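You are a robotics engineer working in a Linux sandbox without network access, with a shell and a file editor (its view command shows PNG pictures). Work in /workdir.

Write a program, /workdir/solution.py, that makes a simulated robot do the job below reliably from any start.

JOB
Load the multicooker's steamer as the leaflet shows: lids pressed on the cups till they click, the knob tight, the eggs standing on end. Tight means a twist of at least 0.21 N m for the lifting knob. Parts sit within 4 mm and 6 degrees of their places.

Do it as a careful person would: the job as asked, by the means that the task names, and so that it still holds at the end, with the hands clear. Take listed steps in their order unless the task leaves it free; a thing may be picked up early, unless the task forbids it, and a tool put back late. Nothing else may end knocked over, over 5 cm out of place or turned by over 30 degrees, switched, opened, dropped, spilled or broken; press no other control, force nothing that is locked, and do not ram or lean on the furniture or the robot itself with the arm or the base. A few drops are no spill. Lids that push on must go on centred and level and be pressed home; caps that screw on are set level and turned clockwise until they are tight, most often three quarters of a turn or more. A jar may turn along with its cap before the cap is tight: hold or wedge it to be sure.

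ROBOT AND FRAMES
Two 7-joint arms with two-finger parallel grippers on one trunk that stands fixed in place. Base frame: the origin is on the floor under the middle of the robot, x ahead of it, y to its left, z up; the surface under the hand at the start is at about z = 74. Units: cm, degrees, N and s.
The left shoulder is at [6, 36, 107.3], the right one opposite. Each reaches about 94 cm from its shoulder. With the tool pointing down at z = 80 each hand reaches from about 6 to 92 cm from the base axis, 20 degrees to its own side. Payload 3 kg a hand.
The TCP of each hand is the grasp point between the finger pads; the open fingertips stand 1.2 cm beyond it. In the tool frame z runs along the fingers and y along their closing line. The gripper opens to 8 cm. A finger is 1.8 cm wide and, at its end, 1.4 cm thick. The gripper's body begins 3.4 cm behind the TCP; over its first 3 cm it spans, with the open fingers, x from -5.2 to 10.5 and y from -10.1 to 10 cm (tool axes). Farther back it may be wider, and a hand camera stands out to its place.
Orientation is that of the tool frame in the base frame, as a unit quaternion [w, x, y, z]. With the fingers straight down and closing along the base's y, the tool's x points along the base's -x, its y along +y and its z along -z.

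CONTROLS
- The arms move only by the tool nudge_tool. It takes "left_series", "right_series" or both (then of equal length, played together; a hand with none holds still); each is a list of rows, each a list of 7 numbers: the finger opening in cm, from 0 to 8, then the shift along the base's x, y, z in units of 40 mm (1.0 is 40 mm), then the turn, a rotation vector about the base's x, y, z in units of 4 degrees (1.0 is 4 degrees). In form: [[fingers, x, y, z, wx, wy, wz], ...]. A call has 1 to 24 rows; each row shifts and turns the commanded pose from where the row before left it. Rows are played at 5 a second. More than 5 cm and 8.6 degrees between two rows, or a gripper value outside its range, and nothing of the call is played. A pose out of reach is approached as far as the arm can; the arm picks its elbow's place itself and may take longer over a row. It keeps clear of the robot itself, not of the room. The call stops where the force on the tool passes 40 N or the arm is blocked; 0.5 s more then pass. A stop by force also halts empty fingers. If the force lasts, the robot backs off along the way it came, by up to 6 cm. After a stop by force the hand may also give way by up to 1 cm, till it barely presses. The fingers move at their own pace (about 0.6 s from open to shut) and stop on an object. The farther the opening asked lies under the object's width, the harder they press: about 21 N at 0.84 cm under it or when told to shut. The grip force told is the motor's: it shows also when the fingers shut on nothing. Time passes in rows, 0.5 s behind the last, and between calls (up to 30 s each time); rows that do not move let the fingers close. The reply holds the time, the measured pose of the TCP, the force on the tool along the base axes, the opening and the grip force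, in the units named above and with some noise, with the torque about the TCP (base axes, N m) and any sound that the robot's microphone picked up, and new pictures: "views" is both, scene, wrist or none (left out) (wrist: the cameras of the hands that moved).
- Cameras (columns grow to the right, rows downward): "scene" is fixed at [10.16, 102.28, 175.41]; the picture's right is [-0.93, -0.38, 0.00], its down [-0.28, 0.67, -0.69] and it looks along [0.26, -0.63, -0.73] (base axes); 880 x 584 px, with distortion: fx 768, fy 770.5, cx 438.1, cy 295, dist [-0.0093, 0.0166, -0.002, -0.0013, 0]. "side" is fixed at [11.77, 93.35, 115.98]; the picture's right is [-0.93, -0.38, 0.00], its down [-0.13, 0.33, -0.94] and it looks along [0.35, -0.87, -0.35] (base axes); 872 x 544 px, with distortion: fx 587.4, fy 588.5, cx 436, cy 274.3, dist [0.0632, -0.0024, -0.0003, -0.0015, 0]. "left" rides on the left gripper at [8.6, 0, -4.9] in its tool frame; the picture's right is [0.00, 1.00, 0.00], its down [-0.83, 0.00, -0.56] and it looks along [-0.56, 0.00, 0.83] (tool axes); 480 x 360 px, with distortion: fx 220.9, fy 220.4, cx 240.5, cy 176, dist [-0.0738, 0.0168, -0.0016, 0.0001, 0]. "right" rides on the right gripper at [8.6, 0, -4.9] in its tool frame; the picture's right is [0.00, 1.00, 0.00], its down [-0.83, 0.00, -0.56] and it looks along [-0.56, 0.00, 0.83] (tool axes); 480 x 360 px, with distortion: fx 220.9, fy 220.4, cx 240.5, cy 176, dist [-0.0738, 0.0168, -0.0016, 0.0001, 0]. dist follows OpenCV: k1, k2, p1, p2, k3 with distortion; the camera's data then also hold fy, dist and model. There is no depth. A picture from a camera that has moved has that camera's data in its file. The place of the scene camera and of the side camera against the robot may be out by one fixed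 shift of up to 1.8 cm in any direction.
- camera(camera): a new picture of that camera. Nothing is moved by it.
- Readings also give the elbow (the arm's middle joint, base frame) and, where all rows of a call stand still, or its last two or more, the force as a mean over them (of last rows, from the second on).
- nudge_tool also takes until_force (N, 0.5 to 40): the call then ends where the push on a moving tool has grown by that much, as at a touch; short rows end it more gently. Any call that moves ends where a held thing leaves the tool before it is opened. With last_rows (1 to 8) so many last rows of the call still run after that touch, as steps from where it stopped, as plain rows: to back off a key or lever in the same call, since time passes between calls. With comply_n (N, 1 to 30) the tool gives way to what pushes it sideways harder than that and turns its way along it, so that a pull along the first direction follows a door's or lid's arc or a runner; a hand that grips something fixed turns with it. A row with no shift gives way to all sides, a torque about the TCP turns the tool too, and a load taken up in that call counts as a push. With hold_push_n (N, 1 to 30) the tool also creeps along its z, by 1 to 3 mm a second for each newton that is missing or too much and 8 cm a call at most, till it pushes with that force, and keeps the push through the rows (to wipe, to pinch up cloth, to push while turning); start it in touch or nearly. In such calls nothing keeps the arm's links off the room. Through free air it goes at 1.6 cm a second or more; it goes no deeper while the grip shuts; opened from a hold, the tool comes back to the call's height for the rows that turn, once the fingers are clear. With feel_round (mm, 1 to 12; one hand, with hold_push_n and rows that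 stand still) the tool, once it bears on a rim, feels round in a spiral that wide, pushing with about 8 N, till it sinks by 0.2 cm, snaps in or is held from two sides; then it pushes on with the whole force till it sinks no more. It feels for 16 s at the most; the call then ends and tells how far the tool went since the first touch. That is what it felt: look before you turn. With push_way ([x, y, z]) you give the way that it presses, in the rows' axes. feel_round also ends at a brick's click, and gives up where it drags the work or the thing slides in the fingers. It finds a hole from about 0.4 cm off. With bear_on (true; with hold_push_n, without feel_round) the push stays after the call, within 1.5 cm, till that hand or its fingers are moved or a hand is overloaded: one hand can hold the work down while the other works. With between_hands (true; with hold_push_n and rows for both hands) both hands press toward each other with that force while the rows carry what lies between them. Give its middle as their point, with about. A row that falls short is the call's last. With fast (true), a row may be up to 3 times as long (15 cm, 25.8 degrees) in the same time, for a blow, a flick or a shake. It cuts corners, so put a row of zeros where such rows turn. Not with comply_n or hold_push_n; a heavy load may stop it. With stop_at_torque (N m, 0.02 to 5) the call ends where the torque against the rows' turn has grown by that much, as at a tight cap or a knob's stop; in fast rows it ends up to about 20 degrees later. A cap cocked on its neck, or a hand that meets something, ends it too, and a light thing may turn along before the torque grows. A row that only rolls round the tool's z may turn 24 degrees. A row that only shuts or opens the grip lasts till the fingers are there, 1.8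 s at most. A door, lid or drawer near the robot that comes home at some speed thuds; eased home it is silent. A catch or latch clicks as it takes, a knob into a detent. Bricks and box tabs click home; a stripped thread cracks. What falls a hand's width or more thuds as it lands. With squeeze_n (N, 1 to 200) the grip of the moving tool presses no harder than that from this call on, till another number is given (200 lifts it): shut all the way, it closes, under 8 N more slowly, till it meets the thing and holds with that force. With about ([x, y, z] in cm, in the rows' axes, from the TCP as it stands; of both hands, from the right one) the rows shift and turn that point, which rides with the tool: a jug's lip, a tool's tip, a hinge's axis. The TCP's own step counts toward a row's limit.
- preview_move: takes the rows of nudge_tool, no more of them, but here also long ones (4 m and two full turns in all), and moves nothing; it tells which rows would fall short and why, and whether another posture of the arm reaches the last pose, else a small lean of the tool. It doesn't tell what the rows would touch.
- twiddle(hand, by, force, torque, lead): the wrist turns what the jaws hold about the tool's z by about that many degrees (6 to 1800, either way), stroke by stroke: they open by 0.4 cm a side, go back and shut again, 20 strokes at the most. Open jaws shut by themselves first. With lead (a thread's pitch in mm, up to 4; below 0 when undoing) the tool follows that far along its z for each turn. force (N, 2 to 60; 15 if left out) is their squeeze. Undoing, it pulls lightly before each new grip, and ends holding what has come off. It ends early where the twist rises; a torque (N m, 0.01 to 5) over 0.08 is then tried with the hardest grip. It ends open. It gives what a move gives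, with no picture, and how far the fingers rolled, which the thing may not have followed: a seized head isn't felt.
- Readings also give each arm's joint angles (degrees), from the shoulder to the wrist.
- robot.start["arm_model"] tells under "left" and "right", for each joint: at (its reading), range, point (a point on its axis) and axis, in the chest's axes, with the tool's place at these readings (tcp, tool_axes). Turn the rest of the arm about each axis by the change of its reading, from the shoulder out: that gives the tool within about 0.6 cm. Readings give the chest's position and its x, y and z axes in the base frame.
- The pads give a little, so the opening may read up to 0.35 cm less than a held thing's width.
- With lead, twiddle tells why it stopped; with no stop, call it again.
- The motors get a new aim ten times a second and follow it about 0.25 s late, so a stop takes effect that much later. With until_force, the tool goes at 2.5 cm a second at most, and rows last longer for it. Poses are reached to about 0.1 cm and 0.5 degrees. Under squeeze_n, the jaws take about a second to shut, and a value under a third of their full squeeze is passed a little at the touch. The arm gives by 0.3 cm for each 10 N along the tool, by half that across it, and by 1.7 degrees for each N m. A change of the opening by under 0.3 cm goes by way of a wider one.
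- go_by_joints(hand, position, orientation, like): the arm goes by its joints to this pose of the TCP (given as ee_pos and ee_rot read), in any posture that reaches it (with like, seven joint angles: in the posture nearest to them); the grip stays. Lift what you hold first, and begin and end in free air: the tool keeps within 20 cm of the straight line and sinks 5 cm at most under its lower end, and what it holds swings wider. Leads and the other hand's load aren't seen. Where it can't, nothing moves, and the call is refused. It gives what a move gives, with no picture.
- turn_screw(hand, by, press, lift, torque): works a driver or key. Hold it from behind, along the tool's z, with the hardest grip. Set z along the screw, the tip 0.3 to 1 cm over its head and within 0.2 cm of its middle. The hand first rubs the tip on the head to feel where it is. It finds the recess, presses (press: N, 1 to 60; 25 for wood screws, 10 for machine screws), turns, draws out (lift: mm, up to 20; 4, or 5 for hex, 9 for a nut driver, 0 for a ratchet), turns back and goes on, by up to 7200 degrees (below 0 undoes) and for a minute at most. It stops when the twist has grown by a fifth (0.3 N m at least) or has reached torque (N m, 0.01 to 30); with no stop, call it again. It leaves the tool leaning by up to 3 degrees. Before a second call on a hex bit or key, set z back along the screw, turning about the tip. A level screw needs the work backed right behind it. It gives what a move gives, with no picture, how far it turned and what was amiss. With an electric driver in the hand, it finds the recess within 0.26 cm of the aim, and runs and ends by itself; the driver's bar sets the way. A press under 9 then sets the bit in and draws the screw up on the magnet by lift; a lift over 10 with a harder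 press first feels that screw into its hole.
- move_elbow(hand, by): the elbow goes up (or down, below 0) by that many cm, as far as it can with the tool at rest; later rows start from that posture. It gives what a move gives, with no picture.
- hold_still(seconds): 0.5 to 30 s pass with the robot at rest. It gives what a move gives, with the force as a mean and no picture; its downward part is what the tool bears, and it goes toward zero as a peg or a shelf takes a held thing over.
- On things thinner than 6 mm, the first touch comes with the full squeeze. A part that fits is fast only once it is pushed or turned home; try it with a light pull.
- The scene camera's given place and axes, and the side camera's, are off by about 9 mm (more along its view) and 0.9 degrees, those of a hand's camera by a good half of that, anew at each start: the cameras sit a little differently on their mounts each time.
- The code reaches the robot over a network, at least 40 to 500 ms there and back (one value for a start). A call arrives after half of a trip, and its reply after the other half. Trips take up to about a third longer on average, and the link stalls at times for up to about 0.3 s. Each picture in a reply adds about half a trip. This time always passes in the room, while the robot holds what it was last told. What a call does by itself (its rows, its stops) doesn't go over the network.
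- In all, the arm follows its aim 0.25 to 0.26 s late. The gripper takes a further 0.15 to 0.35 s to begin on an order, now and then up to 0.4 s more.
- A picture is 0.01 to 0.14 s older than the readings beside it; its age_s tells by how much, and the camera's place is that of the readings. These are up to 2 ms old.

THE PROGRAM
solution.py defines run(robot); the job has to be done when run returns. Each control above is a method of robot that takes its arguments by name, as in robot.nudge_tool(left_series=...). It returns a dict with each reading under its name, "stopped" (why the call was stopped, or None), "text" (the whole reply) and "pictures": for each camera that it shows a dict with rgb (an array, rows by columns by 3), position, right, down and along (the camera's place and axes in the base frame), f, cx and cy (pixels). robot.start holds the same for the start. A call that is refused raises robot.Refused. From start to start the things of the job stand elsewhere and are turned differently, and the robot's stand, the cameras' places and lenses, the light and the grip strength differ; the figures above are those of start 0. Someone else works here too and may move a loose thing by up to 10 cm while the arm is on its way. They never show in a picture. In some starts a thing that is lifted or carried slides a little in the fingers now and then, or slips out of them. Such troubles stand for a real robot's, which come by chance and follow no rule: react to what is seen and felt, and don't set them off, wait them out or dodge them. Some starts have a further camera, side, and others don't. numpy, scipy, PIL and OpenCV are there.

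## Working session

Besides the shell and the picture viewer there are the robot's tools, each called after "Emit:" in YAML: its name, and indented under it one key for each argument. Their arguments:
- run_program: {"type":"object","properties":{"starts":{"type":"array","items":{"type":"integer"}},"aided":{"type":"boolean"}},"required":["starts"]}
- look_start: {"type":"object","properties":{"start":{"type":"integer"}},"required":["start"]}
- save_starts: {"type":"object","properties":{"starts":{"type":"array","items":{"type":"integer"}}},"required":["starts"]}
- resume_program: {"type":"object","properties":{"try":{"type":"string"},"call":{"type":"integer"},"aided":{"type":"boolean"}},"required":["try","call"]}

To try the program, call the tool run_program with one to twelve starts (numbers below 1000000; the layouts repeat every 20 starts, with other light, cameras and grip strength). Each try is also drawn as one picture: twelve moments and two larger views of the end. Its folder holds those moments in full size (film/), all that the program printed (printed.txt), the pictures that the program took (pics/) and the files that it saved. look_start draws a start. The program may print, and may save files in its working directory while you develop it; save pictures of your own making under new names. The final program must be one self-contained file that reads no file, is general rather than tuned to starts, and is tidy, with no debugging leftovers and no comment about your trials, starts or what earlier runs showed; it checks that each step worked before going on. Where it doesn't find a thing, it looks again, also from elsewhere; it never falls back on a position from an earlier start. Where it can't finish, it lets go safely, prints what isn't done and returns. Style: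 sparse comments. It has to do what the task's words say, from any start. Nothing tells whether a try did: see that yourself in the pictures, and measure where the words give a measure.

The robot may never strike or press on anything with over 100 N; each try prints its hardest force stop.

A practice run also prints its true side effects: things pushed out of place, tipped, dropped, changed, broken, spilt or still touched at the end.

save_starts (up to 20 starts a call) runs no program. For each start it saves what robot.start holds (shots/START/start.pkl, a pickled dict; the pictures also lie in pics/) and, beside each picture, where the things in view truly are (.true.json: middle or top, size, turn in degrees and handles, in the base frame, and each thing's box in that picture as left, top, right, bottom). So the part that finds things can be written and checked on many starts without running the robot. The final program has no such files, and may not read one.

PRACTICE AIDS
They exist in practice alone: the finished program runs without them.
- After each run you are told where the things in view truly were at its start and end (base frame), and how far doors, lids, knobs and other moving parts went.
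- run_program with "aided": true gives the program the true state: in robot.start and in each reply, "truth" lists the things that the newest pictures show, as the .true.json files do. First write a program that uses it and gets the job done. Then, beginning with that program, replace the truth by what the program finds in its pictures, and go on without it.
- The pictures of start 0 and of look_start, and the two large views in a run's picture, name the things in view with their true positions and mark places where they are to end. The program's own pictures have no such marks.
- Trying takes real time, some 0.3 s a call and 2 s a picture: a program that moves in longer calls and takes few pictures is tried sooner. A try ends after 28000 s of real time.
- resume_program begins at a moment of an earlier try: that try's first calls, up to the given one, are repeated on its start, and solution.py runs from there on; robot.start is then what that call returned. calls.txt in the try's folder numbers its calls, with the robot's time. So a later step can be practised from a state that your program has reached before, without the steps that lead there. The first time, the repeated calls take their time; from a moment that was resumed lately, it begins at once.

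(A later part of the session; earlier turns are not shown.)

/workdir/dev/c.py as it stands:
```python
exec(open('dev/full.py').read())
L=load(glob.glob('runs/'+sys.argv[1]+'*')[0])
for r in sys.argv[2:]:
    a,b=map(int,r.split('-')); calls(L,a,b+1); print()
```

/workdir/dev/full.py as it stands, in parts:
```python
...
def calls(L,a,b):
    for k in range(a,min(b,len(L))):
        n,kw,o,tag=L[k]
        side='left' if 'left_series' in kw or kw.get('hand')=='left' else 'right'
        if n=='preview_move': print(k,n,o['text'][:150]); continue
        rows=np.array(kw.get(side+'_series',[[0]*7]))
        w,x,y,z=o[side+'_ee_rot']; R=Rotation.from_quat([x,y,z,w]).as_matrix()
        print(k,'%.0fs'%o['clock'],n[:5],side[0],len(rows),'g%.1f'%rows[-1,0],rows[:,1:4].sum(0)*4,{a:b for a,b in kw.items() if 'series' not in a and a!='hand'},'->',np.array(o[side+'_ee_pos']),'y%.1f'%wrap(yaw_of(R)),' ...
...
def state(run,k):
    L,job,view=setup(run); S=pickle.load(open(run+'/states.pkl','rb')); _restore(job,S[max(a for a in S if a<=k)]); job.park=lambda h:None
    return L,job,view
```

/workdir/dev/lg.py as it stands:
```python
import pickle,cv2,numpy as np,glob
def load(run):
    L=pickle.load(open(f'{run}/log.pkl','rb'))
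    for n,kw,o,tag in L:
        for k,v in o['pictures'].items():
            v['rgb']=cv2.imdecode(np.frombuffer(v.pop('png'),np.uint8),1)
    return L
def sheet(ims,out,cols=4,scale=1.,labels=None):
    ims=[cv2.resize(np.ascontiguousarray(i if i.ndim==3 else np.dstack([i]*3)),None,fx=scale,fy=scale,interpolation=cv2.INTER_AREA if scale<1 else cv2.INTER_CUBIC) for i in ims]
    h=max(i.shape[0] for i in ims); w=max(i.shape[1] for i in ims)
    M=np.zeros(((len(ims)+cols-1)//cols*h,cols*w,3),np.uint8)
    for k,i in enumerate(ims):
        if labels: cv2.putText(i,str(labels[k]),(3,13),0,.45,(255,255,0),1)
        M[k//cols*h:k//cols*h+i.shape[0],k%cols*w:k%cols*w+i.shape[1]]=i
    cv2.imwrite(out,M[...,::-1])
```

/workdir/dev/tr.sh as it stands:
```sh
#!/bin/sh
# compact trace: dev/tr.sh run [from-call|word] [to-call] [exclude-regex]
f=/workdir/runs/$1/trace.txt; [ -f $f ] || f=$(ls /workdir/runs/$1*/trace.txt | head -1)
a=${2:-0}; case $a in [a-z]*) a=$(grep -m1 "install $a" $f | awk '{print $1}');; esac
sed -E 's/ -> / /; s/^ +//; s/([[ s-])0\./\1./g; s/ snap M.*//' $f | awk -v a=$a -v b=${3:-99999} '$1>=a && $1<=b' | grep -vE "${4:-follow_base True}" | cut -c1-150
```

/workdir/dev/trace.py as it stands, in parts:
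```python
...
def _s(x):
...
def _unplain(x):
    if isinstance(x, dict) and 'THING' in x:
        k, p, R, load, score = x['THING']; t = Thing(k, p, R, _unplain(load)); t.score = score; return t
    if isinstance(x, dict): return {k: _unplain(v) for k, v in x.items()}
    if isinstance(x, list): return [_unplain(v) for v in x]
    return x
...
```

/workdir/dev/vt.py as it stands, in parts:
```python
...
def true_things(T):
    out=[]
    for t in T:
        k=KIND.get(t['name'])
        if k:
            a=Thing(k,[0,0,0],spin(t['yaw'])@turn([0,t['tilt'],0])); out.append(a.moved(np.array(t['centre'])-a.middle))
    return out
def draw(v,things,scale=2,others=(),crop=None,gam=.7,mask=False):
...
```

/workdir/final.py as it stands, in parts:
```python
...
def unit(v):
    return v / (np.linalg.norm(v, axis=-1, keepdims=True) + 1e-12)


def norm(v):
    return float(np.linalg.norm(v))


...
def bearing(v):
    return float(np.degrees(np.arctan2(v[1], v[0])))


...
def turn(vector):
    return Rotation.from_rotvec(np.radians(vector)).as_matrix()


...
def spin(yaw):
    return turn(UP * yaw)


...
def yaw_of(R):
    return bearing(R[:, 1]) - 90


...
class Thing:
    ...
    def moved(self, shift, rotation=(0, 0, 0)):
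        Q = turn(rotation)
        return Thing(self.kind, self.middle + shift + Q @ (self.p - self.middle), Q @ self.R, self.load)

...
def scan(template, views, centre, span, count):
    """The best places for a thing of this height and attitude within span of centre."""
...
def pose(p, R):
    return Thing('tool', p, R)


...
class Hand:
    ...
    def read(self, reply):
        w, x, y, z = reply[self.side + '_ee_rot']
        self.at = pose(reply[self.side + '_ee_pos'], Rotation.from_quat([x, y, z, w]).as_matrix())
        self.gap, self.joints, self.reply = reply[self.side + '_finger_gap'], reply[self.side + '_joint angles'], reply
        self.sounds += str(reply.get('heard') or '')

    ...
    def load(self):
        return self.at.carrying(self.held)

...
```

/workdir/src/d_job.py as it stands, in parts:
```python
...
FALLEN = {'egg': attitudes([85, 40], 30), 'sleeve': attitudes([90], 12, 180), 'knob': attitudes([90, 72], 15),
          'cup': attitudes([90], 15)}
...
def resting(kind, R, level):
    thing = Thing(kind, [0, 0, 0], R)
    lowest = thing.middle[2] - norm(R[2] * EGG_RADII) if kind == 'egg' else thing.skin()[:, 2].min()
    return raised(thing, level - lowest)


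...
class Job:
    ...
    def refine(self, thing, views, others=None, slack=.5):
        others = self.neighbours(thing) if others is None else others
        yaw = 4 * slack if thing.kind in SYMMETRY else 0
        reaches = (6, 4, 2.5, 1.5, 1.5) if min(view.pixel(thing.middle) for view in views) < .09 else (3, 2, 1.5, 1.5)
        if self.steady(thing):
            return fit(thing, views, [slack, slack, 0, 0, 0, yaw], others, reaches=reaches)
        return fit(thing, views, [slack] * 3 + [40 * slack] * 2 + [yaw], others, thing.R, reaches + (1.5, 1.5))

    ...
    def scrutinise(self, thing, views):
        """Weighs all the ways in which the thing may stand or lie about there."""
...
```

View /workdir/view/e34.png

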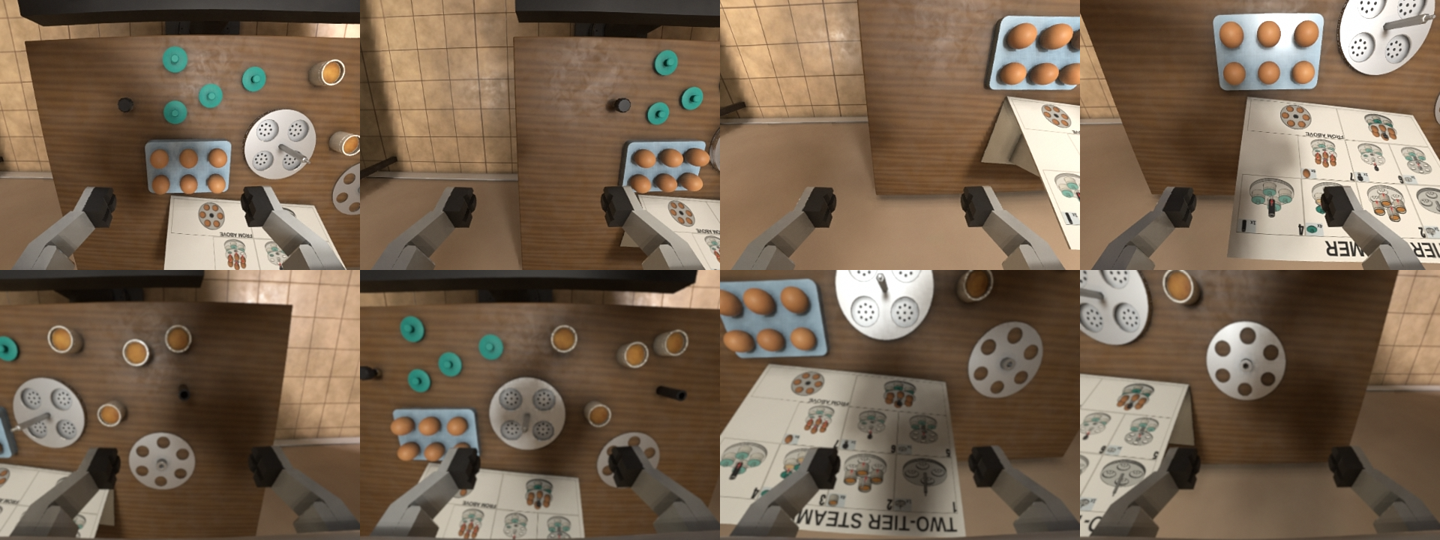

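```bash
cd /workdir && cat > dev/t35.py <<'E'
exec(open('dev/full.py').read())
for run in sorted(glob.glob('runs/02[23]_*')):
    S=pickle.load(open(run+'/states.pkl','rb')); J,H=_unplain(S[min(S)])
    print(run[5:],'leaflet',J['leaflet'] and (J['leaflet'].p[:2],round(yaw_of(J['leaflet'].R))),'tray',J['tray'].p[:2],round(yaw_of(J['tray'].R)),'base',J['base'].p[:2].round(), 'knob',[t.p[:2].round() for t in J['loose'] if t.kind=='knob'])
E
python3 dev/t35.py; for r in 22 28; do echo == $r; grep -n "RAISED" runs/023_start$r/trace.txt | cut -c1-120; python3 - <<E
exec(open('dev/full.py').read())
L=load('runs/023_start$r')
for k,(n,kw,o,t) in enumerate(L):
    if o.get('stopped') and '40' in str(o['stopped']) or 'blocked' in str(o.get('stopped')): calls(L,k-2,k+1); print(o['stopped'])
E
done
```

```text
022_start10 leaflet (array([85., -3.]), -2) tray [ 68. -20.] 81 base [63. 15.] knob [array([ 47., -33.])]
022_start12 leaflet (array([95., 18.]), -2) tray [ 76. -10.] 90 base [77. 15.] knob [array([ 52., -28.])]
022_start13 leaflet (array([ 70., -11.]), -2) tray [ 56. -18.] -252 base [34. -7.] knob [array([ 36., -42.])]
022_start15 leaflet (array([85., 22.]), -4) tray [ 64. -14.] 87 base [71. 11.] knob [array([ 39., -24.])]
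023_start20 leaflet (array([70., 10.]), -2) tray [ 49. -25.] 87 base [50.  4.] knob [array([ 36., -37.])]
023_start21 leaflet (array([71., 11.]), 2) tray [ 54. -15.] 78 base [52.  9.] knob [array([ 38., -38.])]
023_start22 leaflet (array([76.,  9.]), -4) tray [ 59. -22.] -237 base [50.  6.] knob [array([ 35., -27.])]
023_start23 leaflet (array([ 14., -27.]), -2) tray [ 52. -12.] 90 base [47. 11.] knob [array([ 36., -26.])]
023_start24 leaflet (array([80., -6.]), -2) tray [ 64. -18.] -261 base [63. 10.] knob [array([ 49., -28.])]
023_start25 leaflet (array([67., 18.]), -2) tray [ 57. -18.] 87 base [48.  5.] knob [array([ 27., -36.])]
023_start26 leaflet (array([76., 23.]), 2) tray [ 61. -16.] -267 base [60. 16.] knob [array([ 48., -24.])]
023_start27 leaflet (array([71.,  6.]), -4) tray [ 57. -20.] -252 base [58. 18.] knob [array([ 43., -23.])]
023_start28 leaflet (array([70., -2.]), -2) tray [ 55. -21.] 66 base [55.  3.] knob [array([ 39., -35.])]
023_start29 leaflet (array([69.,  4.]), 2) tray [ 55. -24.] 78 base [55. -0.] knob [array([ 26., -38.])]
023_start34 leaflet (array([74., -3.]), -4) tray [ 60. -28.] -246 base [53.  6.] knob [array([ 37., -42.])]
023_start36 leaflet (array([73.,  4.]), -2) tray [ 54. -20.] 90 base [63. 11.] knob [array([ 42., -34.])]
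== 22
193: 457 pick RAISED Mishap('the left arm was stopped on its way')
== 28
172:  386 set_down RAISED Mishap('the right arm fell short')
179: 428 pick RAISED Mishap('the left arm was stopped on its way')
426 1251s nudge r 12 g8.0 [-10.11 -20.28  12.74] {} -> [ 42.03 -38.03  91.63] y-2.2 gap 7.96 F [0.2 0.2 0. ]  
427 1257s nudge l 24 g6.0 [ 13.14 -65.97 -10.61] {} -> [45.26 -7.86 93.72] y-46.7 gap 6.05 F [ 1.  -0.5 -1.2]  
428 1260s nudge l 15 g6.0 [  3.53 -17.71  -8.65] {} -> [ 48.88 -25.33  90.02] y-73.2 gap 6.05 F [-1.1  0.3 -0.2] stopped in row 13 (left hand): the force on the tool passed  
stopped in row 13 (left hand): the force on the tool passed its limit at 40 N (the readings are from after the stop) (hand on the other arm); the commanded pose is now the measured one
```

```bash
cd /workdir && dev/tr.sh 023_start28 370 450 | cut -c1-140; python3 dev/c.py 023_start28 383-400 | cut -c1-170;python3 dev/c.py 023_start28 420-429 | cut -c1-170
```

```text
374 locate egg x1 egg[47.70 -38.25 74.00] s.75 ERR[-.00 .05 .04] T0 cpu11
374 spot egg[47.70 -38.25 74.00] s.75 ERR[-.00 .05 .04] T0 cpu11
378 pick egg[-.01 -.01 3.53] t179.6 gap 4.34 cpu11
385 put_aside right
385 set_down right, egg[48.83 -25.59 74.67] s.84
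386 set_down RAISED Mishap('the right arm fell short')
390 put_aside right
390 set_down right, egg[48.83 -25.59 74.67] s.84
392 check_grip egg[-.03 .01 3.54] t179.6 ERR[-.07 -.01 -.04] T5
401 seat True off[-.13 -.10 .05]  M0.06
405 review 
425 route Plan(27.2 left egg grasp<49 -26 78 y-70 p-8> release<52 -3 85 y-120 p-8>)
428 pick RAISED Mishap('the left arm was stopped on its way')
436 route Plan(12.4 left egg grasp<49 -26 78 y-70 p0> release<52 -3 85 y-120 p0>)
440 spot egg[48.78 -25.57 74.67] s.79 ERR[-.02 .03 .01] T3
444 pick egg[.03 .00 3.35] t180.0 gap 4.30
448 check_grip egg[.04 .01 3.34] t180.0 ERR[.02 .04 .00] T4
383 1194s nudge r 19 g0.0 [0.83 6.68 6.3 ] {} -> [ 47.93 -30.51  82.24] y21.2 gap 4.34 F [ 0.2 -0.6 -1. ]  
384 1196s nudge r 24 g0.0 [ 2.82 21.23  5.13] {} -> [ 48.   -29.16  82.18] y23.1 gap 4.34 F [-0.3  0.  -0.2]  
385 1197s nudge r 13 g0.0 [0.89 6.7  1.46] {} -> [ 47.82 -29.2   83.2 ] y23.1 gap 4.34 F [ 0.1  0.9 -1.3]  
386 1198s nudge r 6 g0.0 [ 1.02  3.61 -1.  ] {} -> [ 47.84 -28.81  83.06] y22.6 gap 4.34 F [-0.1  0.7  0. ]  
387 1200s nudge r 24 g0.0 [ 2.85 19.67  5.  ] {} -> [ 47.95 -27.48  82.88] y24.7 gap 4.34 F [ 1.3 -0.2 -0.3]  
388 1202s nudge r 14 g0.0 [0.95 6.56 0.77] {} -> [ 47.99 -26.17  82.77] y26.8 gap 4.34 F [ 0.3  0.1 -0.5]  
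389 1203s nudge r 24 g0.0 [ 2.66 17.16  5.52] {} -> [ 47.97 -25.45  82.68] y27.9 gap 4.34 F [-0.6  1.  -0.1]  
390 1205s nudge r 12 g0.0 [1.   6.43 0.54] {} -> [ 47.84 -25.19  84.05] y28.5 gap 4.34 F [ 0.3 -0.6 -0.3]  
391 1206s nudge r 5 g0.0 [ 1.   -0.4  -1.85] {} -> [ 47.87 -25.37  83.65] y27.5 gap 4.34 F [ 0.6 -0.5 -2. ]  
392 1207s nudge r 1 g0.0 [0. 0. 0.] {'views': 'wrist'} -> [ 47.88 -25.37  83.66] y27.5 gap 4.34 F [ 0.39 -0.02 -0.39]  
393 1208s nudge r 5 g0.0 [ 0.95 -0.24 -3.45] {} -> [ 47.93 -25.48  83.07] y26.3 gap 4.34 F [ 0.7 -0.1 -1.1]  
394 1209s nudge r 5 g0.0 [ 0.9  -0.13 -2.86] {} -> [ 47.97 -25.56  82.52] y25.1 gap 4.34 F [0.4 0.2 0.1]  
395 1210s nudge r 5 g0.0 [ 0.86 -0.05 -2.31] {} -> [ 47.97 -25.68  82.15] y24.3 gap 4.34 F [ 0.8 -0.4 -0.4]  
396 1211s nudge r 4 g0.0 [ 0.86  0.07 -1.94] {} -> [ 48.01 -25.76  81.58] y23.5 gap 4.34 F [-0.2  0.3 -0.2]  
397 1216s nudge r 24 g0.0 [ 0.68  0.13 -3.29] {'until_force': 2.5} -> [ 48.26 -25.83  78.97] y21.5 gap 4.34 F [ 0.9 -0.7 -0.1] stopped in row 20 (right hand): the force o
398 1218s nudge r 8 g0.0 [0. 0. 0.] {'hold_push_n': 4, 'comply_n': 1, 'push_way': [0, 0, -1]} -> [ 48.4  -25.84  78.8 ] y21.0 gap 4.34 F [2.12 0.57 2.76]  
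399 1220s nudge r 8 g0.0 [0. 0. 0.] {'hold_push_n': 4, 'comply_n': 1, 'push_way': [0, 0, -1]} -> [ 48.54 -25.78  78.6 ] y21.0 gap 4.34 F [1.87 0.84 2.23]  
400 1222s nudge r 8 g0.0 [0. 0. 0.] {'hold_push_n': 4, 'comply_n': 1, 'push_way': [0, 0, -1]} -> [ 48.64 -25.7   78.38] y20.9 gap 4.34 F [1.95 1.39 2.41]  

420 1248s nudge r 13 g8.0 [-10.67 -21.5   13.5 ] {} -> [ 42.5  -37.    91.06] y-0.3 gap 7.96 F [1.2 0.2 0.8]  
421 preview_move right hand would fall short: row 14, 15, 16, 17, 18, 19, 20 (row 14: joint 1, 6 at its end (1 is at the shoulder); short by 2.1 cm and 3.0 degrees; an
422 1249s nudge r 13 g8.0 [-10.5  -21.    13.24] {} -> [ 42.23 -37.52  91.41] y-1.3 gap 7.96 F [-0.3 -0.3 -0.6]  
423 preview_move left hand would fall short: row 4, 5, 6, 7, 8, 9, 10, 11, 12, 13 (row 4: the arm would meet the other arm; short by 4.5 cm and 10.0 degrees; another p
424 1250s nudge r 12 g8.0 [-10.23 -20.48  12.89] {} -> [ 42.11 -37.72  91.56] y-1.8 gap 7.96 F [ 0.3 -0.7 -0.2]  
425 preview_move every row is in reach
426 1251s nudge r 12 g8.0 [-10.11 -20.28  12.74] {} -> [ 42.03 -38.03  91.63] y-2.2 gap 7.96 F [0.2 0.2 0. ]  
427 1257s nudge l 24 g6.0 [ 13.14 -65.97 -10.61] {} -> [45.26 -7.86 93.72] y-46.7 gap 6.05 F [ 1.  -0.5 -1.2]  
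428 1260s nudge l 15 g6.0 [  3.53 -17.71  -8.65] {} -> [ 48.88 -25.33  90.02] y-73.2 gap 6.05 F [-1.1  0.3 -0.2] stopped in row 13 (left hand): the force on the tool pass
429 1263s nudge r 12 g8.0 [-10.03 -19.97  12.67] {} -> [ 41.78 -39.29  91.77] y-3.6 gap 7.96 F [ 0.2  0.6 -0.2]  
```

```bash
cd /workdir && dev/tr.sh 023_start22 385 561 | cut -c1-140 | grep -v "2v egg"; python3 dev/c.py 023_start22 453-459 | cut -c1-250; python3 - <<E
exec(open('dev/full.py').read())
L=load('runs/023_start22'); print(L[457][2]['stopped'])
E
```

```text
385 route Plan(4.0 right egg grasp<66 -26 78 y20 p-8> release<50 -0 85 y60 p-8>)
387 spot egg[65.66 -25.91 74.71] s.72 ERR[-.04 -.01 .05] T0
391 pick egg[.48 -.00 3.31] t172.3 gap 4.33
394 check_grip egg[.45 -.00 3.34] t172.4 ERR[-.00 .01 -.02] T0
397 seat True off[-.02 .05 -.03]  M0.03
400 examine 1v egg[49.57 -.26 81.38] t0.3 s.73 off[-.04 -.03 -.02] ERR[-.03 .02 .02] T4
404 examine 3v egg[49.67 -.13 81.40] t2.9 s.78 off[-.03 .00 .00] ERR[-.02 .06 .04] T4
404 install egg 1197s
407 take_posture right
408 route Plan(3.8 left egg grasp<69 -3 76 y-12 p0> release<58 39 76 y0 p-22>) cpu15
417 take_posture right
420 locate egg x1 egg[65.60 -1.94 76.85] t100.2 s.71 ERR[.02 .03 .05] T102 cpu5
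420 spot egg[65.60 -1.94 76.85] t100.2 s.71 ERR[.02 .03 .05] T102 cpu5
426 pick egg[3.36 .01 -.71] t77.8 gap 4.21 cpu6
426 set_down left, egg[54.68 38.98 75.75] t80.0
430 check_grip egg[4.30 .02 1.00] t77.9 ERR[.02 .01 .30] T58
433 seat True off[.08 -.12 .24]  M-.01
436 route Plan(21.0 left egg grasp<58 39 76 y0 p55> release<59 -14 78 y-30 p-25>) cpu11
442 locate egg x1 egg[55.80 39.10 75.79] t81.5 s.73 ERR[.00 .07 .01] T91 cpu4
442 spot egg[55.80 39.10 75.79] t81.5 s.73 ERR[.00 .07 .01] T91 cpu4
442 pick False gap 6.19 cpu4
443 route Plan(21.0 left egg grasp<59 39 76 y3 p57> release<59 -14 78 y-30 p-25>) cpu10
450 locate egg x1 egg[55.80 39.15 75.69] t79.4 s.74 ERR[-.01 .10 .01] T91 cpu5
450 spot egg[55.80 39.15 75.69] t79.4 s.74 ERR[-.01 .10 .01] T91 cpu5
457 pick RAISED Mishap('the left arm was stopped on its way')
460 route Plan(22.9 left egg grasp<59 39 76 y3 p54> release<59 -14 78 y-30 p-35>) cpu12
466 locate egg x1 egg[55.78 39.13 76.29] t90.1 s.71 ERR[.01 .10 .09] T91 cpu4
466 spot egg[55.78 39.13 76.30] t90.3 s.71 ERR[.01 .10 .09] T91 cpu4
471 pick egg[1.92 .00 2.78] t145.1 gap 4.36 cpu4
471 set_down left, egg[58.73 -14.22 74.71] s.82
476 check_grip egg[2.02 .03 3.13] t145.1 ERR[.11 .00 .05] T7
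480 check_grip egg[2.04 .05 3.12] t145.1 ERR[.05 .01 .04] T8
480 seat False off[-.48 -.89 1.20]  M0.03
482 search egg, [ 58.73 -14.22  74.71]
486 locate egg x1 egg[58.50 -14.18 74.71] s.85 ERR[-.00 .02 -.05] T24 cpu18
489 route Plan(11.6 right egg grasp<58 -14 78 y30 p0> release<44 3 85 y30 p0>)
491 spot egg[58.46 -14.16 74.71] s.63 ERR[-.04 .04 -.05] T24
497 pick egg[-.05 -.00 3.38] t179.7 gap 4.37
501 check_grip egg[-.06 .00 3.42] t179.8 ERR[-.22 -.02 -.17] T24
507 seat True off[-.39 -.11 -.04]  M0.01
510 examine 1v egg[44.08 2.97 81.36] t0.2 s.68 off[-.23 .04 -.03] ERR[-.03 .07 -.10] T23
515 examine 3v egg[45.18 2.99 81.72] t22.7 s.78 off[-.22 -.05 .11] ERR[-.01 -.02 .04] T23
520 examine 5v egg[45.18 2.97 81.72] t22.6 s.81 off[-.21 -.04 .11] ERR[-.01 -.01 .04] T23
523 take_posture right
524 route Plan(22.9 left egg grasp<44 3 85 y-33 p-17> release<44 3 85 y-150 p-0>) cpu42
533 locate egg x1 egg[46.55 1.68 83.11] t57.6 s.53 ERR[.27 -.22 .33] T23 cpu7
533 spot egg[45.13 3.18 81.71] t21.1 s.73 ERR[.03 .05 .06] T23 cpu7
538 pick egg[-.01 .01 3.48] t179.8 gap 4.30 cpu8
541 check_grip egg[-.06 .02 3.47] t179.8 ERR[-.06 -.07 .07] T2
544 seat True off[-.00 .04 .02]  M0.04
547 examine 1v egg[44.35 2.89 81.34] t0.3 s.75 off[.03 .03 -.05] ERR[-.04 -.00 -.02] T2
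554 examine 3v egg[44.25 2.90 81.40] t2.7 s.76 off[.05 .08 .01] ERR[-.02 .04 .04] T2
554 inspect 
559 finish 
453 1366s nudge l 1 g6.0 [0. 0. 0.] {'views': 'wrist'} -> [59.24 39.22 76.29] y2.7 gap 6.04 F [-0.07  0.17  0.04]  
454 1368s nudge l 4 g6.0 [-0.03  0.1  -0.  ] {} -> [59.18 39.42 76.58] y3.4 gap 6.04 F [-1.9  3.4  7.7]  
455 1369s nudge l 3 g6.0 [ 0.03 -0.1  -0.29] {} -> [59.2  39.41 76.56] y3.6 gap 6.04 F [-10.3   4.3  20.3]  
456 1370s nudge l 3 g6.0 [ 0.01 -0.09 -0.27] {} -> [59.25 39.43 76.59] y3.4 gap 6.04 F [-12.2   7.3  26.4]  
457 1371s nudge l 3 g6.0 [-0.04 -0.11 -0.3 ] {} -> [59.45 39.42 76.57] y3.6 gap 6.04 F [ 0.1 -0.2 -0.1] stopped in row 3 (left hand): the force on the tool passed i 
458 1372s nudge l 2 g6.0 [0. 0. 0.] {'squeeze_n': 200} -> [59.39 39.48 76.58] y3.5 gap 6.04 F [0.81 0.87 2.2 ]  
459 1374s nudge l 5 g6.0 [0. 0. 7.] {} -> [59.31 39.43 83.4 ] y3.3 gap 6.04 F [ 0.2 -0.8  0.1]  

stopped in row 3 (left hand): the force on the tool passed its limit at 41 N (the readings are from after the stop); the commanded pose is now the measured one
```

```bash
cd /workdir && python3 - <<'E'
exec(open('dev/full.py').read())
L=load('runs/023_start28')
print([ (j['range']) for j in L[0][2]['arm_model']['right']['joints']] if 'joints' in L[0][2]['arm_model']['right'] else L[0][2]['arm_model']['right'])
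for k in list(range(352,388))+[405,410,420,430,433,436]:
    n,kw,o,t=L[k]
    if n=='preview_move' or not ('right_series' in kw or kw.get('hand')=='right'): continue
    w,x,y,z=o['right_ee_rot']; R=Rotation.from_quat([x,y,z,w]).as_matrix()
    print(k,n[:5],_s(pose(o['right_ee_pos'],R)),np.round(o['right_joint angles']).astype(int),np.round(o['right_elbow']))
E
```

```text
Traceback (most recent call last):
  File "<stdin>", line 3, in <module>
KeyError: 'arm_model'
```

```bash
cd /workdir && python3 dev/c.py 023_start22 475-482 | cut -c1-200; python3 - <<'E'
exec(open('dev/full.py').read())
L,job,view=state('runs/023_start22',440)
ks=[k for k in range(436,467) if L[k][2]['pictures']]
e=[t for t in true_things(L[450][2]['truth']) if t.kind=='egg' and t.tilt>45][0]
print(_s(e), [t for t in L[450][2]['truth'] if t['tilt']>45])
for k in ks:
    d=view(k).eye-e.middle; print(k,round(norm(d)),round(np.degrees(np.arccos(unit(d)[2]))),round(bearing(d)))
for trio in (ks[0:3],ks[3:6],ks[-3:]):
  V=[view(k) for k in trio]
  for t0 in (80,90,100):
    th=Thing('egg',[0,0,0],spin(0)@turn([0,t0,0])); th=th.moved(e.middle-th.middle)
    f=job.refine(th,V,[]); g=job.refine(f,V,[]); print(trio,t0,_s(f),_s(g))
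from PIL import Image
Image.fromarray(np.hstack([draw(view(k),[job.refine(th,[view(j) for j in ks[3:6]],[])],3,crop=(e.middle,200)) for k in ks[3:6]])).save('view/e36.png')
E
```

```text
475 1435s nudge l 11 g0.0 [-4.33 -2.43 -2.09] {} -> [ 58.78 -14.26  82.02] y-30.2 gap 4.36 F [-0.9 -0.1 -1.1]  
476 1435s nudge l 1 g0.0 [0. 0. 0.] {'views': 'wrist'} -> [ 58.79 -14.25  82.03] y-30.2 gap 4.36 F [ 0.07  0.22 -0.59]  
477 1437s nudge l 4 g0.0 [-0.19  0.08 -1.6 ] {} -> [ 58.59 -14.22  80.5 ] y-30.1 gap 4.36 F [-0.5 -0.7 -0.2]  
478 1440s nudge l 18 g0.0 [ 0.01  0.05 -2.67] {'until_force': 2.5} -> [ 58.18 -15.    79.62] y-30.2 gap 4.36 F [1.9 2.2 2.6] stopped in row 13 (left hand): the force on the tool changed 
479 1442s nudge l 8 g0.0 [0. 0. 0.] {'hold_push_n': 4, 'comply_n': 1, 'push_way': [0, 0, -1]} -> [ 58.12 -15.06  79.63] y-30.4 gap 4.36 F [0.73 2.32 1.96]  
480 1443s nudge l 1 g0.0 [0. 0. 0.] {'views': 'wrist'} -> [ 58.12 -15.06  79.63] y-30.3 gap 4.36 F [0.98 2.35 2.81]  
481 1445s nudge l 2 g5.2 [0. 0. 0.] {'squeeze_n': 10} -> [ 58.13 -15.14  79.69] y-30.4 gap 5.16 F [0.52 0.8  0.54]  
482 1447s nudge l 6 g5.2 [0. 0. 8.] {} -> [ 58.52 -14.67  87.19] y-30.4 gap 5.14 F [ 0.9  0.9 -0.4]  

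egg[58.45 42.04 76.25] t91.0 [{'name': 'brown egg', 'centre': [58.6, 39.2, 76.2], 'size': [4.4, 4.4, 5.7], 'yaw': -87.0, 'tilt': 91, 'foot_top_z': [73.3, 79.2]}]
438 18 57 -134
440 18 56 143
442 17 5 -164
446 21 55 -131
448 21 55 139
450 17 1 -146
453 10 3 -154
462 17 54 -131
464 17 55 140
466 17 2 -163
[438, 440, 442] 80 egg[55.79 39.10 76.29] t90.4 s0.73 egg[55.79 39.10 76.30] t90.7 s0.73
[438, 440, 442] 90 egg[55.79 39.10 76.30] t90.6 s0.73 egg[55.79 39.10 76.30] t90.7 s0.73
[438, 440, 442] 100 egg[55.79 39.10 76.30] t90.7 s0.73 egg[55.79 39.10 76.29] t90.5 s0.73
[446, 448, 450] 80 egg[55.81 39.15 76.46] t93.1 s0.72 egg[55.82 39.17 76.58] t95.3 s0.71
[446, 448, 450] 90 egg[55.82 39.17 76.57] t95.1 s0.71 egg[55.83 39.17 76.63] t96.2 s0.71
[446, 448, 450] 100 egg[55.84 39.19 76.70] t97.6 s0.71 egg[55.84 39.18 76.69] t97.3 s0.71
[462, 464, 466] 80 egg[55.78 39.13 76.28] t89.9 s0.71 egg[55.78 39.13 76.29] t90.1 s0.71
[462, 464, 466] 90 egg[55.78 39.13 76.30] t90.2 s0.71 egg[55.78 39.13 76.30] t90.2 s0.71
[462, 464, 466] 100 egg[55.78 39.13 76.31] t90.5 s0.71 egg[55.78 39.13 76.30] t90.2 s0.71
```

```bash
cd /workdir && python3 - <<'E'
exec(open('dev/full.py').read())
L,job,view=state('runs/023_start22',440)
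job.loose=[]
th=resting('egg',turn([0,80,0]),job.table); th=th.moved((np.array([57.5,38.9,0])-th.middle)*[1,1,0]); job.loose=[th]
for trio in ([438,440,442],[446,448,450]):
    V=[view(k) for k in trio]
    print('refine',_s(job.refine(th,V)))
    print('scrut',_s(job.scrutinise(th,V)))
    for template in [resting('egg',R,job.table) for R in FALLEN['egg']]:
        for t in scan(template,V,th.middle,3.5,2)[:1]:
            f=job.refine(t,V,[])
            if f.score>.6: print('   ',round(template.tilt),round(bearing(template.R[:,2])),'->',_s(f),round(bearing(f.R[:,2])),_s(job.refine(f,V,[])))
from PIL import Image
V=[view(k) for k in [446,448,450]]
f=job.scrutinise(th,V)
Image.fromarray(np.hstack([draw(v,[f],4,crop=(f.middle,200)) for v in V])).save('view/e36.png')
E
```

```text
refine egg[55.40 38.14 75.23] t71.2 s0.24
scrut egg[55.81 38.98 75.75] t80.9 s0.73
    85 0 -> egg[55.79 39.10 76.29] t90.5 s0.73 3 egg[55.79 39.10 76.30] t90.7 s0.73
    85 30 -> egg[55.79 39.07 76.28] t90.3 s0.73 4 egg[55.79 39.09 76.29] t90.5 s0.73
    85 150 -> egg[61.78 39.38 76.26] t89.5 s0.62 -178 egg[61.77 39.48 76.27] t89.8 s0.62
    85 180 -> egg[61.77 39.47 76.26] t89.6 s0.62 -176 egg[61.77 39.48 76.27] t89.7 s0.62
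    85 -150 -> egg[61.78 39.56 76.21] t88.9 s0.62 -175 egg[61.77 39.49 76.26] t89.7 s0.62
    85 -30 -> egg[55.79 39.13 76.31] t90.9 s0.73 3 egg[55.79 39.10 76.31] t90.7 s0.73
refine egg[55.78 39.13 75.77] t80.9 s0.67
scrut egg[55.80 39.16 75.69] t79.4 s0.74
    85 0 -> egg[55.81 39.16 76.49] t93.7 s0.72 3 egg[55.82 39.17 76.60] t95.6 s0.71
    85 30 -> egg[55.81 39.13 76.51] t94.1 s0.72 3 egg[55.83 39.18 76.65] t96.5 s0.71
    85 180 -> egg[61.77 39.40 76.10] t85.4 s0.60 -179 egg[61.78 39.40 76.09] t85.4 s0.60
    85 -150 -> egg[61.78 39.48 76.09] t85.4 s0.61 -177 egg[61.78 39.40 76.11] t85.8 s0.60
    85 -30 -> egg[55.81 39.22 76.56] t94.7 s0.71 2 egg[55.82 39.17 76.61] t95.8 s0.71
    40 0 -> egg[55.78 39.13 75.96] t84.1 s0.70 3 egg[55.81 39.16 76.52] t94.2 s0.72
    40 30 -> egg[55.79 39.11 75.85] t82.1 s0.69 4 egg[55.80 39.14 76.41] t92.3 s0.72
    40 -30 -> egg[55.79 39.17 75.88] t82.6 s0.69 3 egg[55.81 39.15 76.47] t93.4 s0.72
```

```bash
cd /workdir && python3 - <<'E'
exec(open('dev/full.py').read())
import pickle
st=pickle.load(open(glob.glob('shots/*/start.pkl')[0],'rb'))
print(st['arm_model']['right'])
L=load('runs/023_start28')
for k in list(range(352,388))+[405,410,420,430,433,436]:
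    n,kw,o,t=L[k]
    if n=='preview_move' or not ('right_series' in kw or kw.get('hand')=='right'): continue
    w,x,y,z=o['right_ee_rot']; R=Rotation.from_quat([x,y,z,w]).as_matrix()
    print(k,n[:5],_s(pose(o['right_ee_pos'],R)),np.round(o['right_joint angles']).astype(int),np.round(o['right_elbow']))
E
```

```text
{'at': [11.31, -1.14, 4.41, 116.56, 0.09, 64.57, 15.65], 'range': [[-164.0, 164.0], [-99.0, 99.0], [-164.0, 164.0], [6.0, 174.0], [-164.0, 164.0], [-33.0, 179.0], [-209.0, 119.0]], 'point': [[6.0, -36.0, 0.0], [6.0, -36.0, 0.0], [5.38, -36.12, 31.59], [13.32, -33.89, 31.76], [50.12, -23.55, 22.72], [50.12, -23.55, 22.72], [58.59, -21.17, 12.03]], 'axis': [[0.0, 0.0, 1.0], [-0.1961, 0.9806, 0.0], [-0.0195, -0.0039, 0.9998], [-0.2709, 0.9626, -0.0015], [0.8696, 0.244, -0.4293], [-0.2702, 0.9628, 0.0], [0.0001, 0.0, -1.0]], 'slides': [False, False, False, False, False, False, False], 'tcp': [58.6, -21.17, 2.03], 'tool_axes': [[-1.0, -0.0005, -0.0001], [-0.0005, 1.0, 0.0], [0.0001, 0.0, -1.0]]}
352 nudge <49 -26 78 y30 p-8> [  5  20   7 151  -5   1 -13] [ 25. -34. 134.]
353 nudge <49 -26 78 y30 p-8> [  5  20   7 151  -5   1 -13] [ 25. -34. 134.]
354 nudge <59 -10 81 y74 p-8> [  0  32  24 122 -16  24 -40] [ 29. -33. 130.]
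355 nudge <58 -2 89 y91 p-8> [  0  28  33 116 -14  36 -51] [ 27. -32. 132.]
356 nudge <58 -2 89 y91 p-8> [  0  28  33 116 -14  36 -51] [ 27. -32. 132.]
357 nudge <58 -3 87 y90 p-8> [  1  31  31 116 -15  35 -50] [ 28. -31. 131.]
358 nudge <58 -3 85 y90 p-8> [  2  33  30 115 -16  33 -49] [ 29. -31. 130.]
359 nudge <58 -3 85 y90 p-8> [  2  33  30 115 -16  33 -49] [ 29. -31. 130.]
360 nudge <58 -3 85 y90 p-8> [  2  33  30 115 -16  33 -49] [ 29. -31. 130.]
361 nudge <58 -3 93 y90 p-8> [ -2  24  35 115 -10  41 -52] [ 25. -32. 133.]
362 nudge <58 -3 93 y90 p-8> [ -2  24  35 115 -10  41 -52] [ 25. -32. 133.]
363 nudge <57 -4 91 y78 p-20> [-10  24  40 125   2  24 -54] [ 25. -34. 134.]
364 nudge <57 -4 91 y78 p-20> [-10  24  40 125   2  24 -54] [ 25. -34. 134.]
365 nudge <54 -2 92 y-12 p-20> [ 40  14  -3 127 -31  29  75] [ 19. -26. 136.]
366 nudge <54 -2 93 y-12 p-20> [ 40  14  -3 127 -31  29  75] [ 18. -26. 136.]
367 nudge <54 -2 92 y-12 p-20> [ 40  14  -3 127 -31  29  75] [ 18. -26. 136.]
369 nudge <45 -41 85 y42 p-20> [ 82 -16 -96 165  12   2 -69] [ 13. -47. 137.]
370 nudge <45 -41 85 y42 p-20> [ 82 -16 -96 165  12   2 -69] [ 13. -47. 137.]
371 nudge <45 -35 85 y-48 p-19> [ 163  -20 -141  143  111  -33  -49] [ 24. -36. 135.]
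372 nudge <45 -35 85 y-48 p-19> [ 163  -20 -141  143  111  -33  -49] [ 24. -36. 135.]
373 nudge <48 -38 84 y7 p-2> [ 162  -26 -161  121  163  -32 -174] [ 27. -40. 132.]
374 nudge <48 -38 84 y7 p-2> [ 162  -26 -161  121  163  -32 -174] [ 27. -40. 132.]
375 nudge <48 -38 82 y10 p-0> [ 164  -31 -163  118  164  -33 -178] [ 29. -40. 130.]
376 nudge <48 -38 78 y10 p0> [ 156  -38 -152  118  146  -32 -161] [ 31. -43. 127.]
377 nudge <48 -38 78 y10 p0> [ 157  -38 -152  118  146  -31 -161] [ 31. -42. 128.]
378 nudge <48 -38 78 y10 p0> [ 157  -38 -152  118  146  -31 -161] [ 31. -42. 128.]
379 nudge <48 -34 80 y16 p-0> [ 164  -36 -154  118  152  -33 -166] [ 30. -39. 129.]
380 nudge <48 -31 80 y19 p-1> [ 165  -36 -151  118  149  -33 -164] [ 31. -39. 129.]
381 nudge <48 -30 79 y21 p-1> [ 165  -37 -149  118  145  -32 -161] [ 31. -38. 128.]
382 nudge <48 -30 80 y21 p-2> [ 162  -35 -147  119  146  -33 -162] [ 30. -39. 129.]
383 nudge <48 -31 82 y21 p-2> [ 164  -32 -149  120  152  -33 -168] [ 29. -38. 130.]
384 nudge <48 -29 82 y23 p-3> [ 165  -32 -148  120  151  -32 -166] [ 29. -38. 131.]
385 nudge <48 -29 83 y23 p-3> [ 163  -30 -147  121  151  -33 -167] [ 28. -38. 131.]
386 nudge <48 -29 83 y23 p-3> [ 164  -31 -147  121  151  -33 -166] [ 29. -38. 131.]
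387 nudge <48 -27 83 y25 p-4> [ 165  -32 -146  120  150  -33 -165] [ 29. -38. 130.]
405 nudge <48 -26 81 y21 p-4> [ 164  -36 -142  119  142  -33 -153] [ 30. -38. 129.]
410 nudge <48 -27 85 y19 p-5> [ 163  -29 -144  121  152  -33 -161] [ 28. -38. 131.]
420 nudge <42 -37 91 y-0 p-7> [ 131  -11 -128  134  165  -32 -166] [ 18. -41. 137.]
433 nudge <42 -39 92 y-4 p-8> [ 116  -10 -118  136  165  -33 -166] [ 17. -41. 138.]
```

View /workdir/view/e36.png

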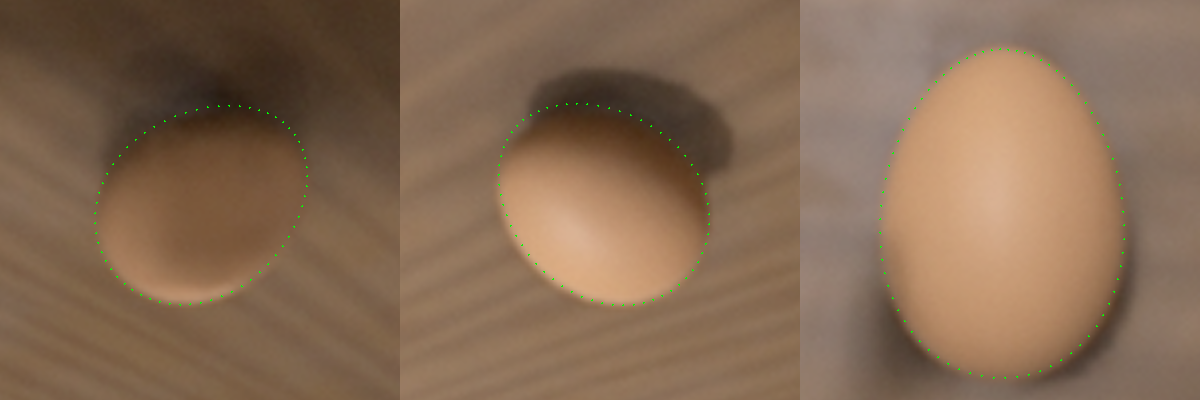

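```bash
cd /workdir && cat > dev/t37.py <<'E'
exec(open('dev/full.py').read())
def bend(at,shoulder):
    z=at.R[:,2]; f=at.p-20.7*z
    d=shoulder-f; d=unit(d-z*(d@z)); w=f+8.8*d-shoulder
    span=norm(w); el=np.degrees(np.arcsin(w[2]/span))-np.degrees(np.arccos(np.clip((39.3**2+span**2-32.7**2)/(78.6*span),-1,1)))-12.1
    F=spin(bearing(w))@turn([0,-el,0]); t=z@F
    return np.degrees(np.arctan2(-t[2],t[0])),np.degrees(np.arcsin(t[1]))
rows=[]
for run in sorted(glob.glob('runs/02[23]_*')):
    L=load(run); prev={'left':0,'right':0}
    for k,(n,kw,o,t) in enumerate(L):
        if n=='preview_move': continue
        for s,sg in (('left',1),('right',-1)):
            if s+'_series' in kw:
                w,x,y,z=o[s+'_ee_rot']; at=pose(o[s+'_ee_pos'],Rotation.from_quat([x,y,z,w]).as_matrix()); J=np.array(o[s+'_joint angles'])
                b=bend(at,np.array([6,36.*sg,107.3])); rows.append([*b,*J])
                bad=abs(J[4])>80 or abs(J[0])>110 or abs(J[2])>110 or J[5]<-25
                if bad and not prev[s]: print(run[5:],k,s[0],_s(at),J.round().astype(int),np.round(b))
                prev[s]=bad
R=np.array(rows); ok=np.abs(R[:,6])<10
print(np.percentile(R[ok,0]-R[ok,7],[1,10,50,90,99]))
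print(np.percentile(R[:,0],[0,1,5,10,50]))
E
python3 dev/t37.py
```

```text
022_start10 401 r <64 -26 82 y20 p-35> [-31  44  50 131  47 -28 -71] [-23.   6.]
022_start13 161 r <30 -3 83 y106 p-0> [-62 -13 122 154  32  22 -75] [18.  0.]
022_start13 169 r <37 -49 101 y-10 p-0> [-148   54  127  157  -44   70   22] [53. -0.]
022_start13 192 l <40 37 100 y-11 p-3> [-128   54  126  159  -46   65   23] [48. -1.]
022_start13 296 l <26 2 104 y-89 p-20> [-70  53 124 158 -47  47   1] [ 35. -11.]
022_start13 453 l <39 43 101 y6 p0> [-132   59  123  156  -48   73   33] [53. -0.]
022_start13 468 r <28 -11 91 y-155 p0> [ -75   37  115  164  -50   46 -122] [32. -0.]
022_start13 475 r <28 -10 93 y-153 p-0> [ -76   40  117  163  -48   49 -124] [36.  0.]
023_start20 162 l <29 -5 88 y-54 p0> [-50 -20 113 142  32  35 -17] [30. -0.]
023_start21 332 l <33 56 104 y35 p-1> [-152   67  124  153  -50   82   41] [57. -0.]
023_start22 475 l <59 -14 82 y-30 p-34> [ 15  50  29  96 -89  20  80] [-4.  8.]
023_start23 86 r <38 -18 104 y46 p-0> [-101   45  133  152  -34   66   11] [57.  0.]
023_start24 372 l <33 57 104 y38 p-0> [-154   68  124  153  -51   83   42] [58. -0.]
023_start24 430 r <36 -52 104 y-36 p1> [ 114   43 -143  156   27   65  -14] [59.  0.]
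023_start25 424 r <41 2 91 y1 p-20> [126  27 -72 142  26  20  34] [ 17. -16.]
023_start25 431 r <33 -57 104 y-39 p1> [ 104   43 -144  156   26   65  -21] [59.  0.]
023_start27 94 l <32 58 104 y40 p-0> [-154   69  124  152  -51   85   43] [59.  0.]
023_start28 90 l <35 35 78 y-140 p-15> [ 110  -19 -125  166  -29   19 -126] [17. -9.]
023_start28 371 r <45 -35 85 y-48 p-19> [ 163  -20 -141  143  111  -33  -49] [  2. -16.]
023_start36 310 l <32 58 104 y40 p-0> [-154   69  123  152  -51   85   43] [59. -0.]
023_start36 363 l <32 58 104 y39 p-0> [-153   69  124  153  -52   85   44] [58. -0.]
[-0.82 -0.47 -0.15  0.03  0.23]
[-26.82   1.16   8.33  14.25  33.97]
```

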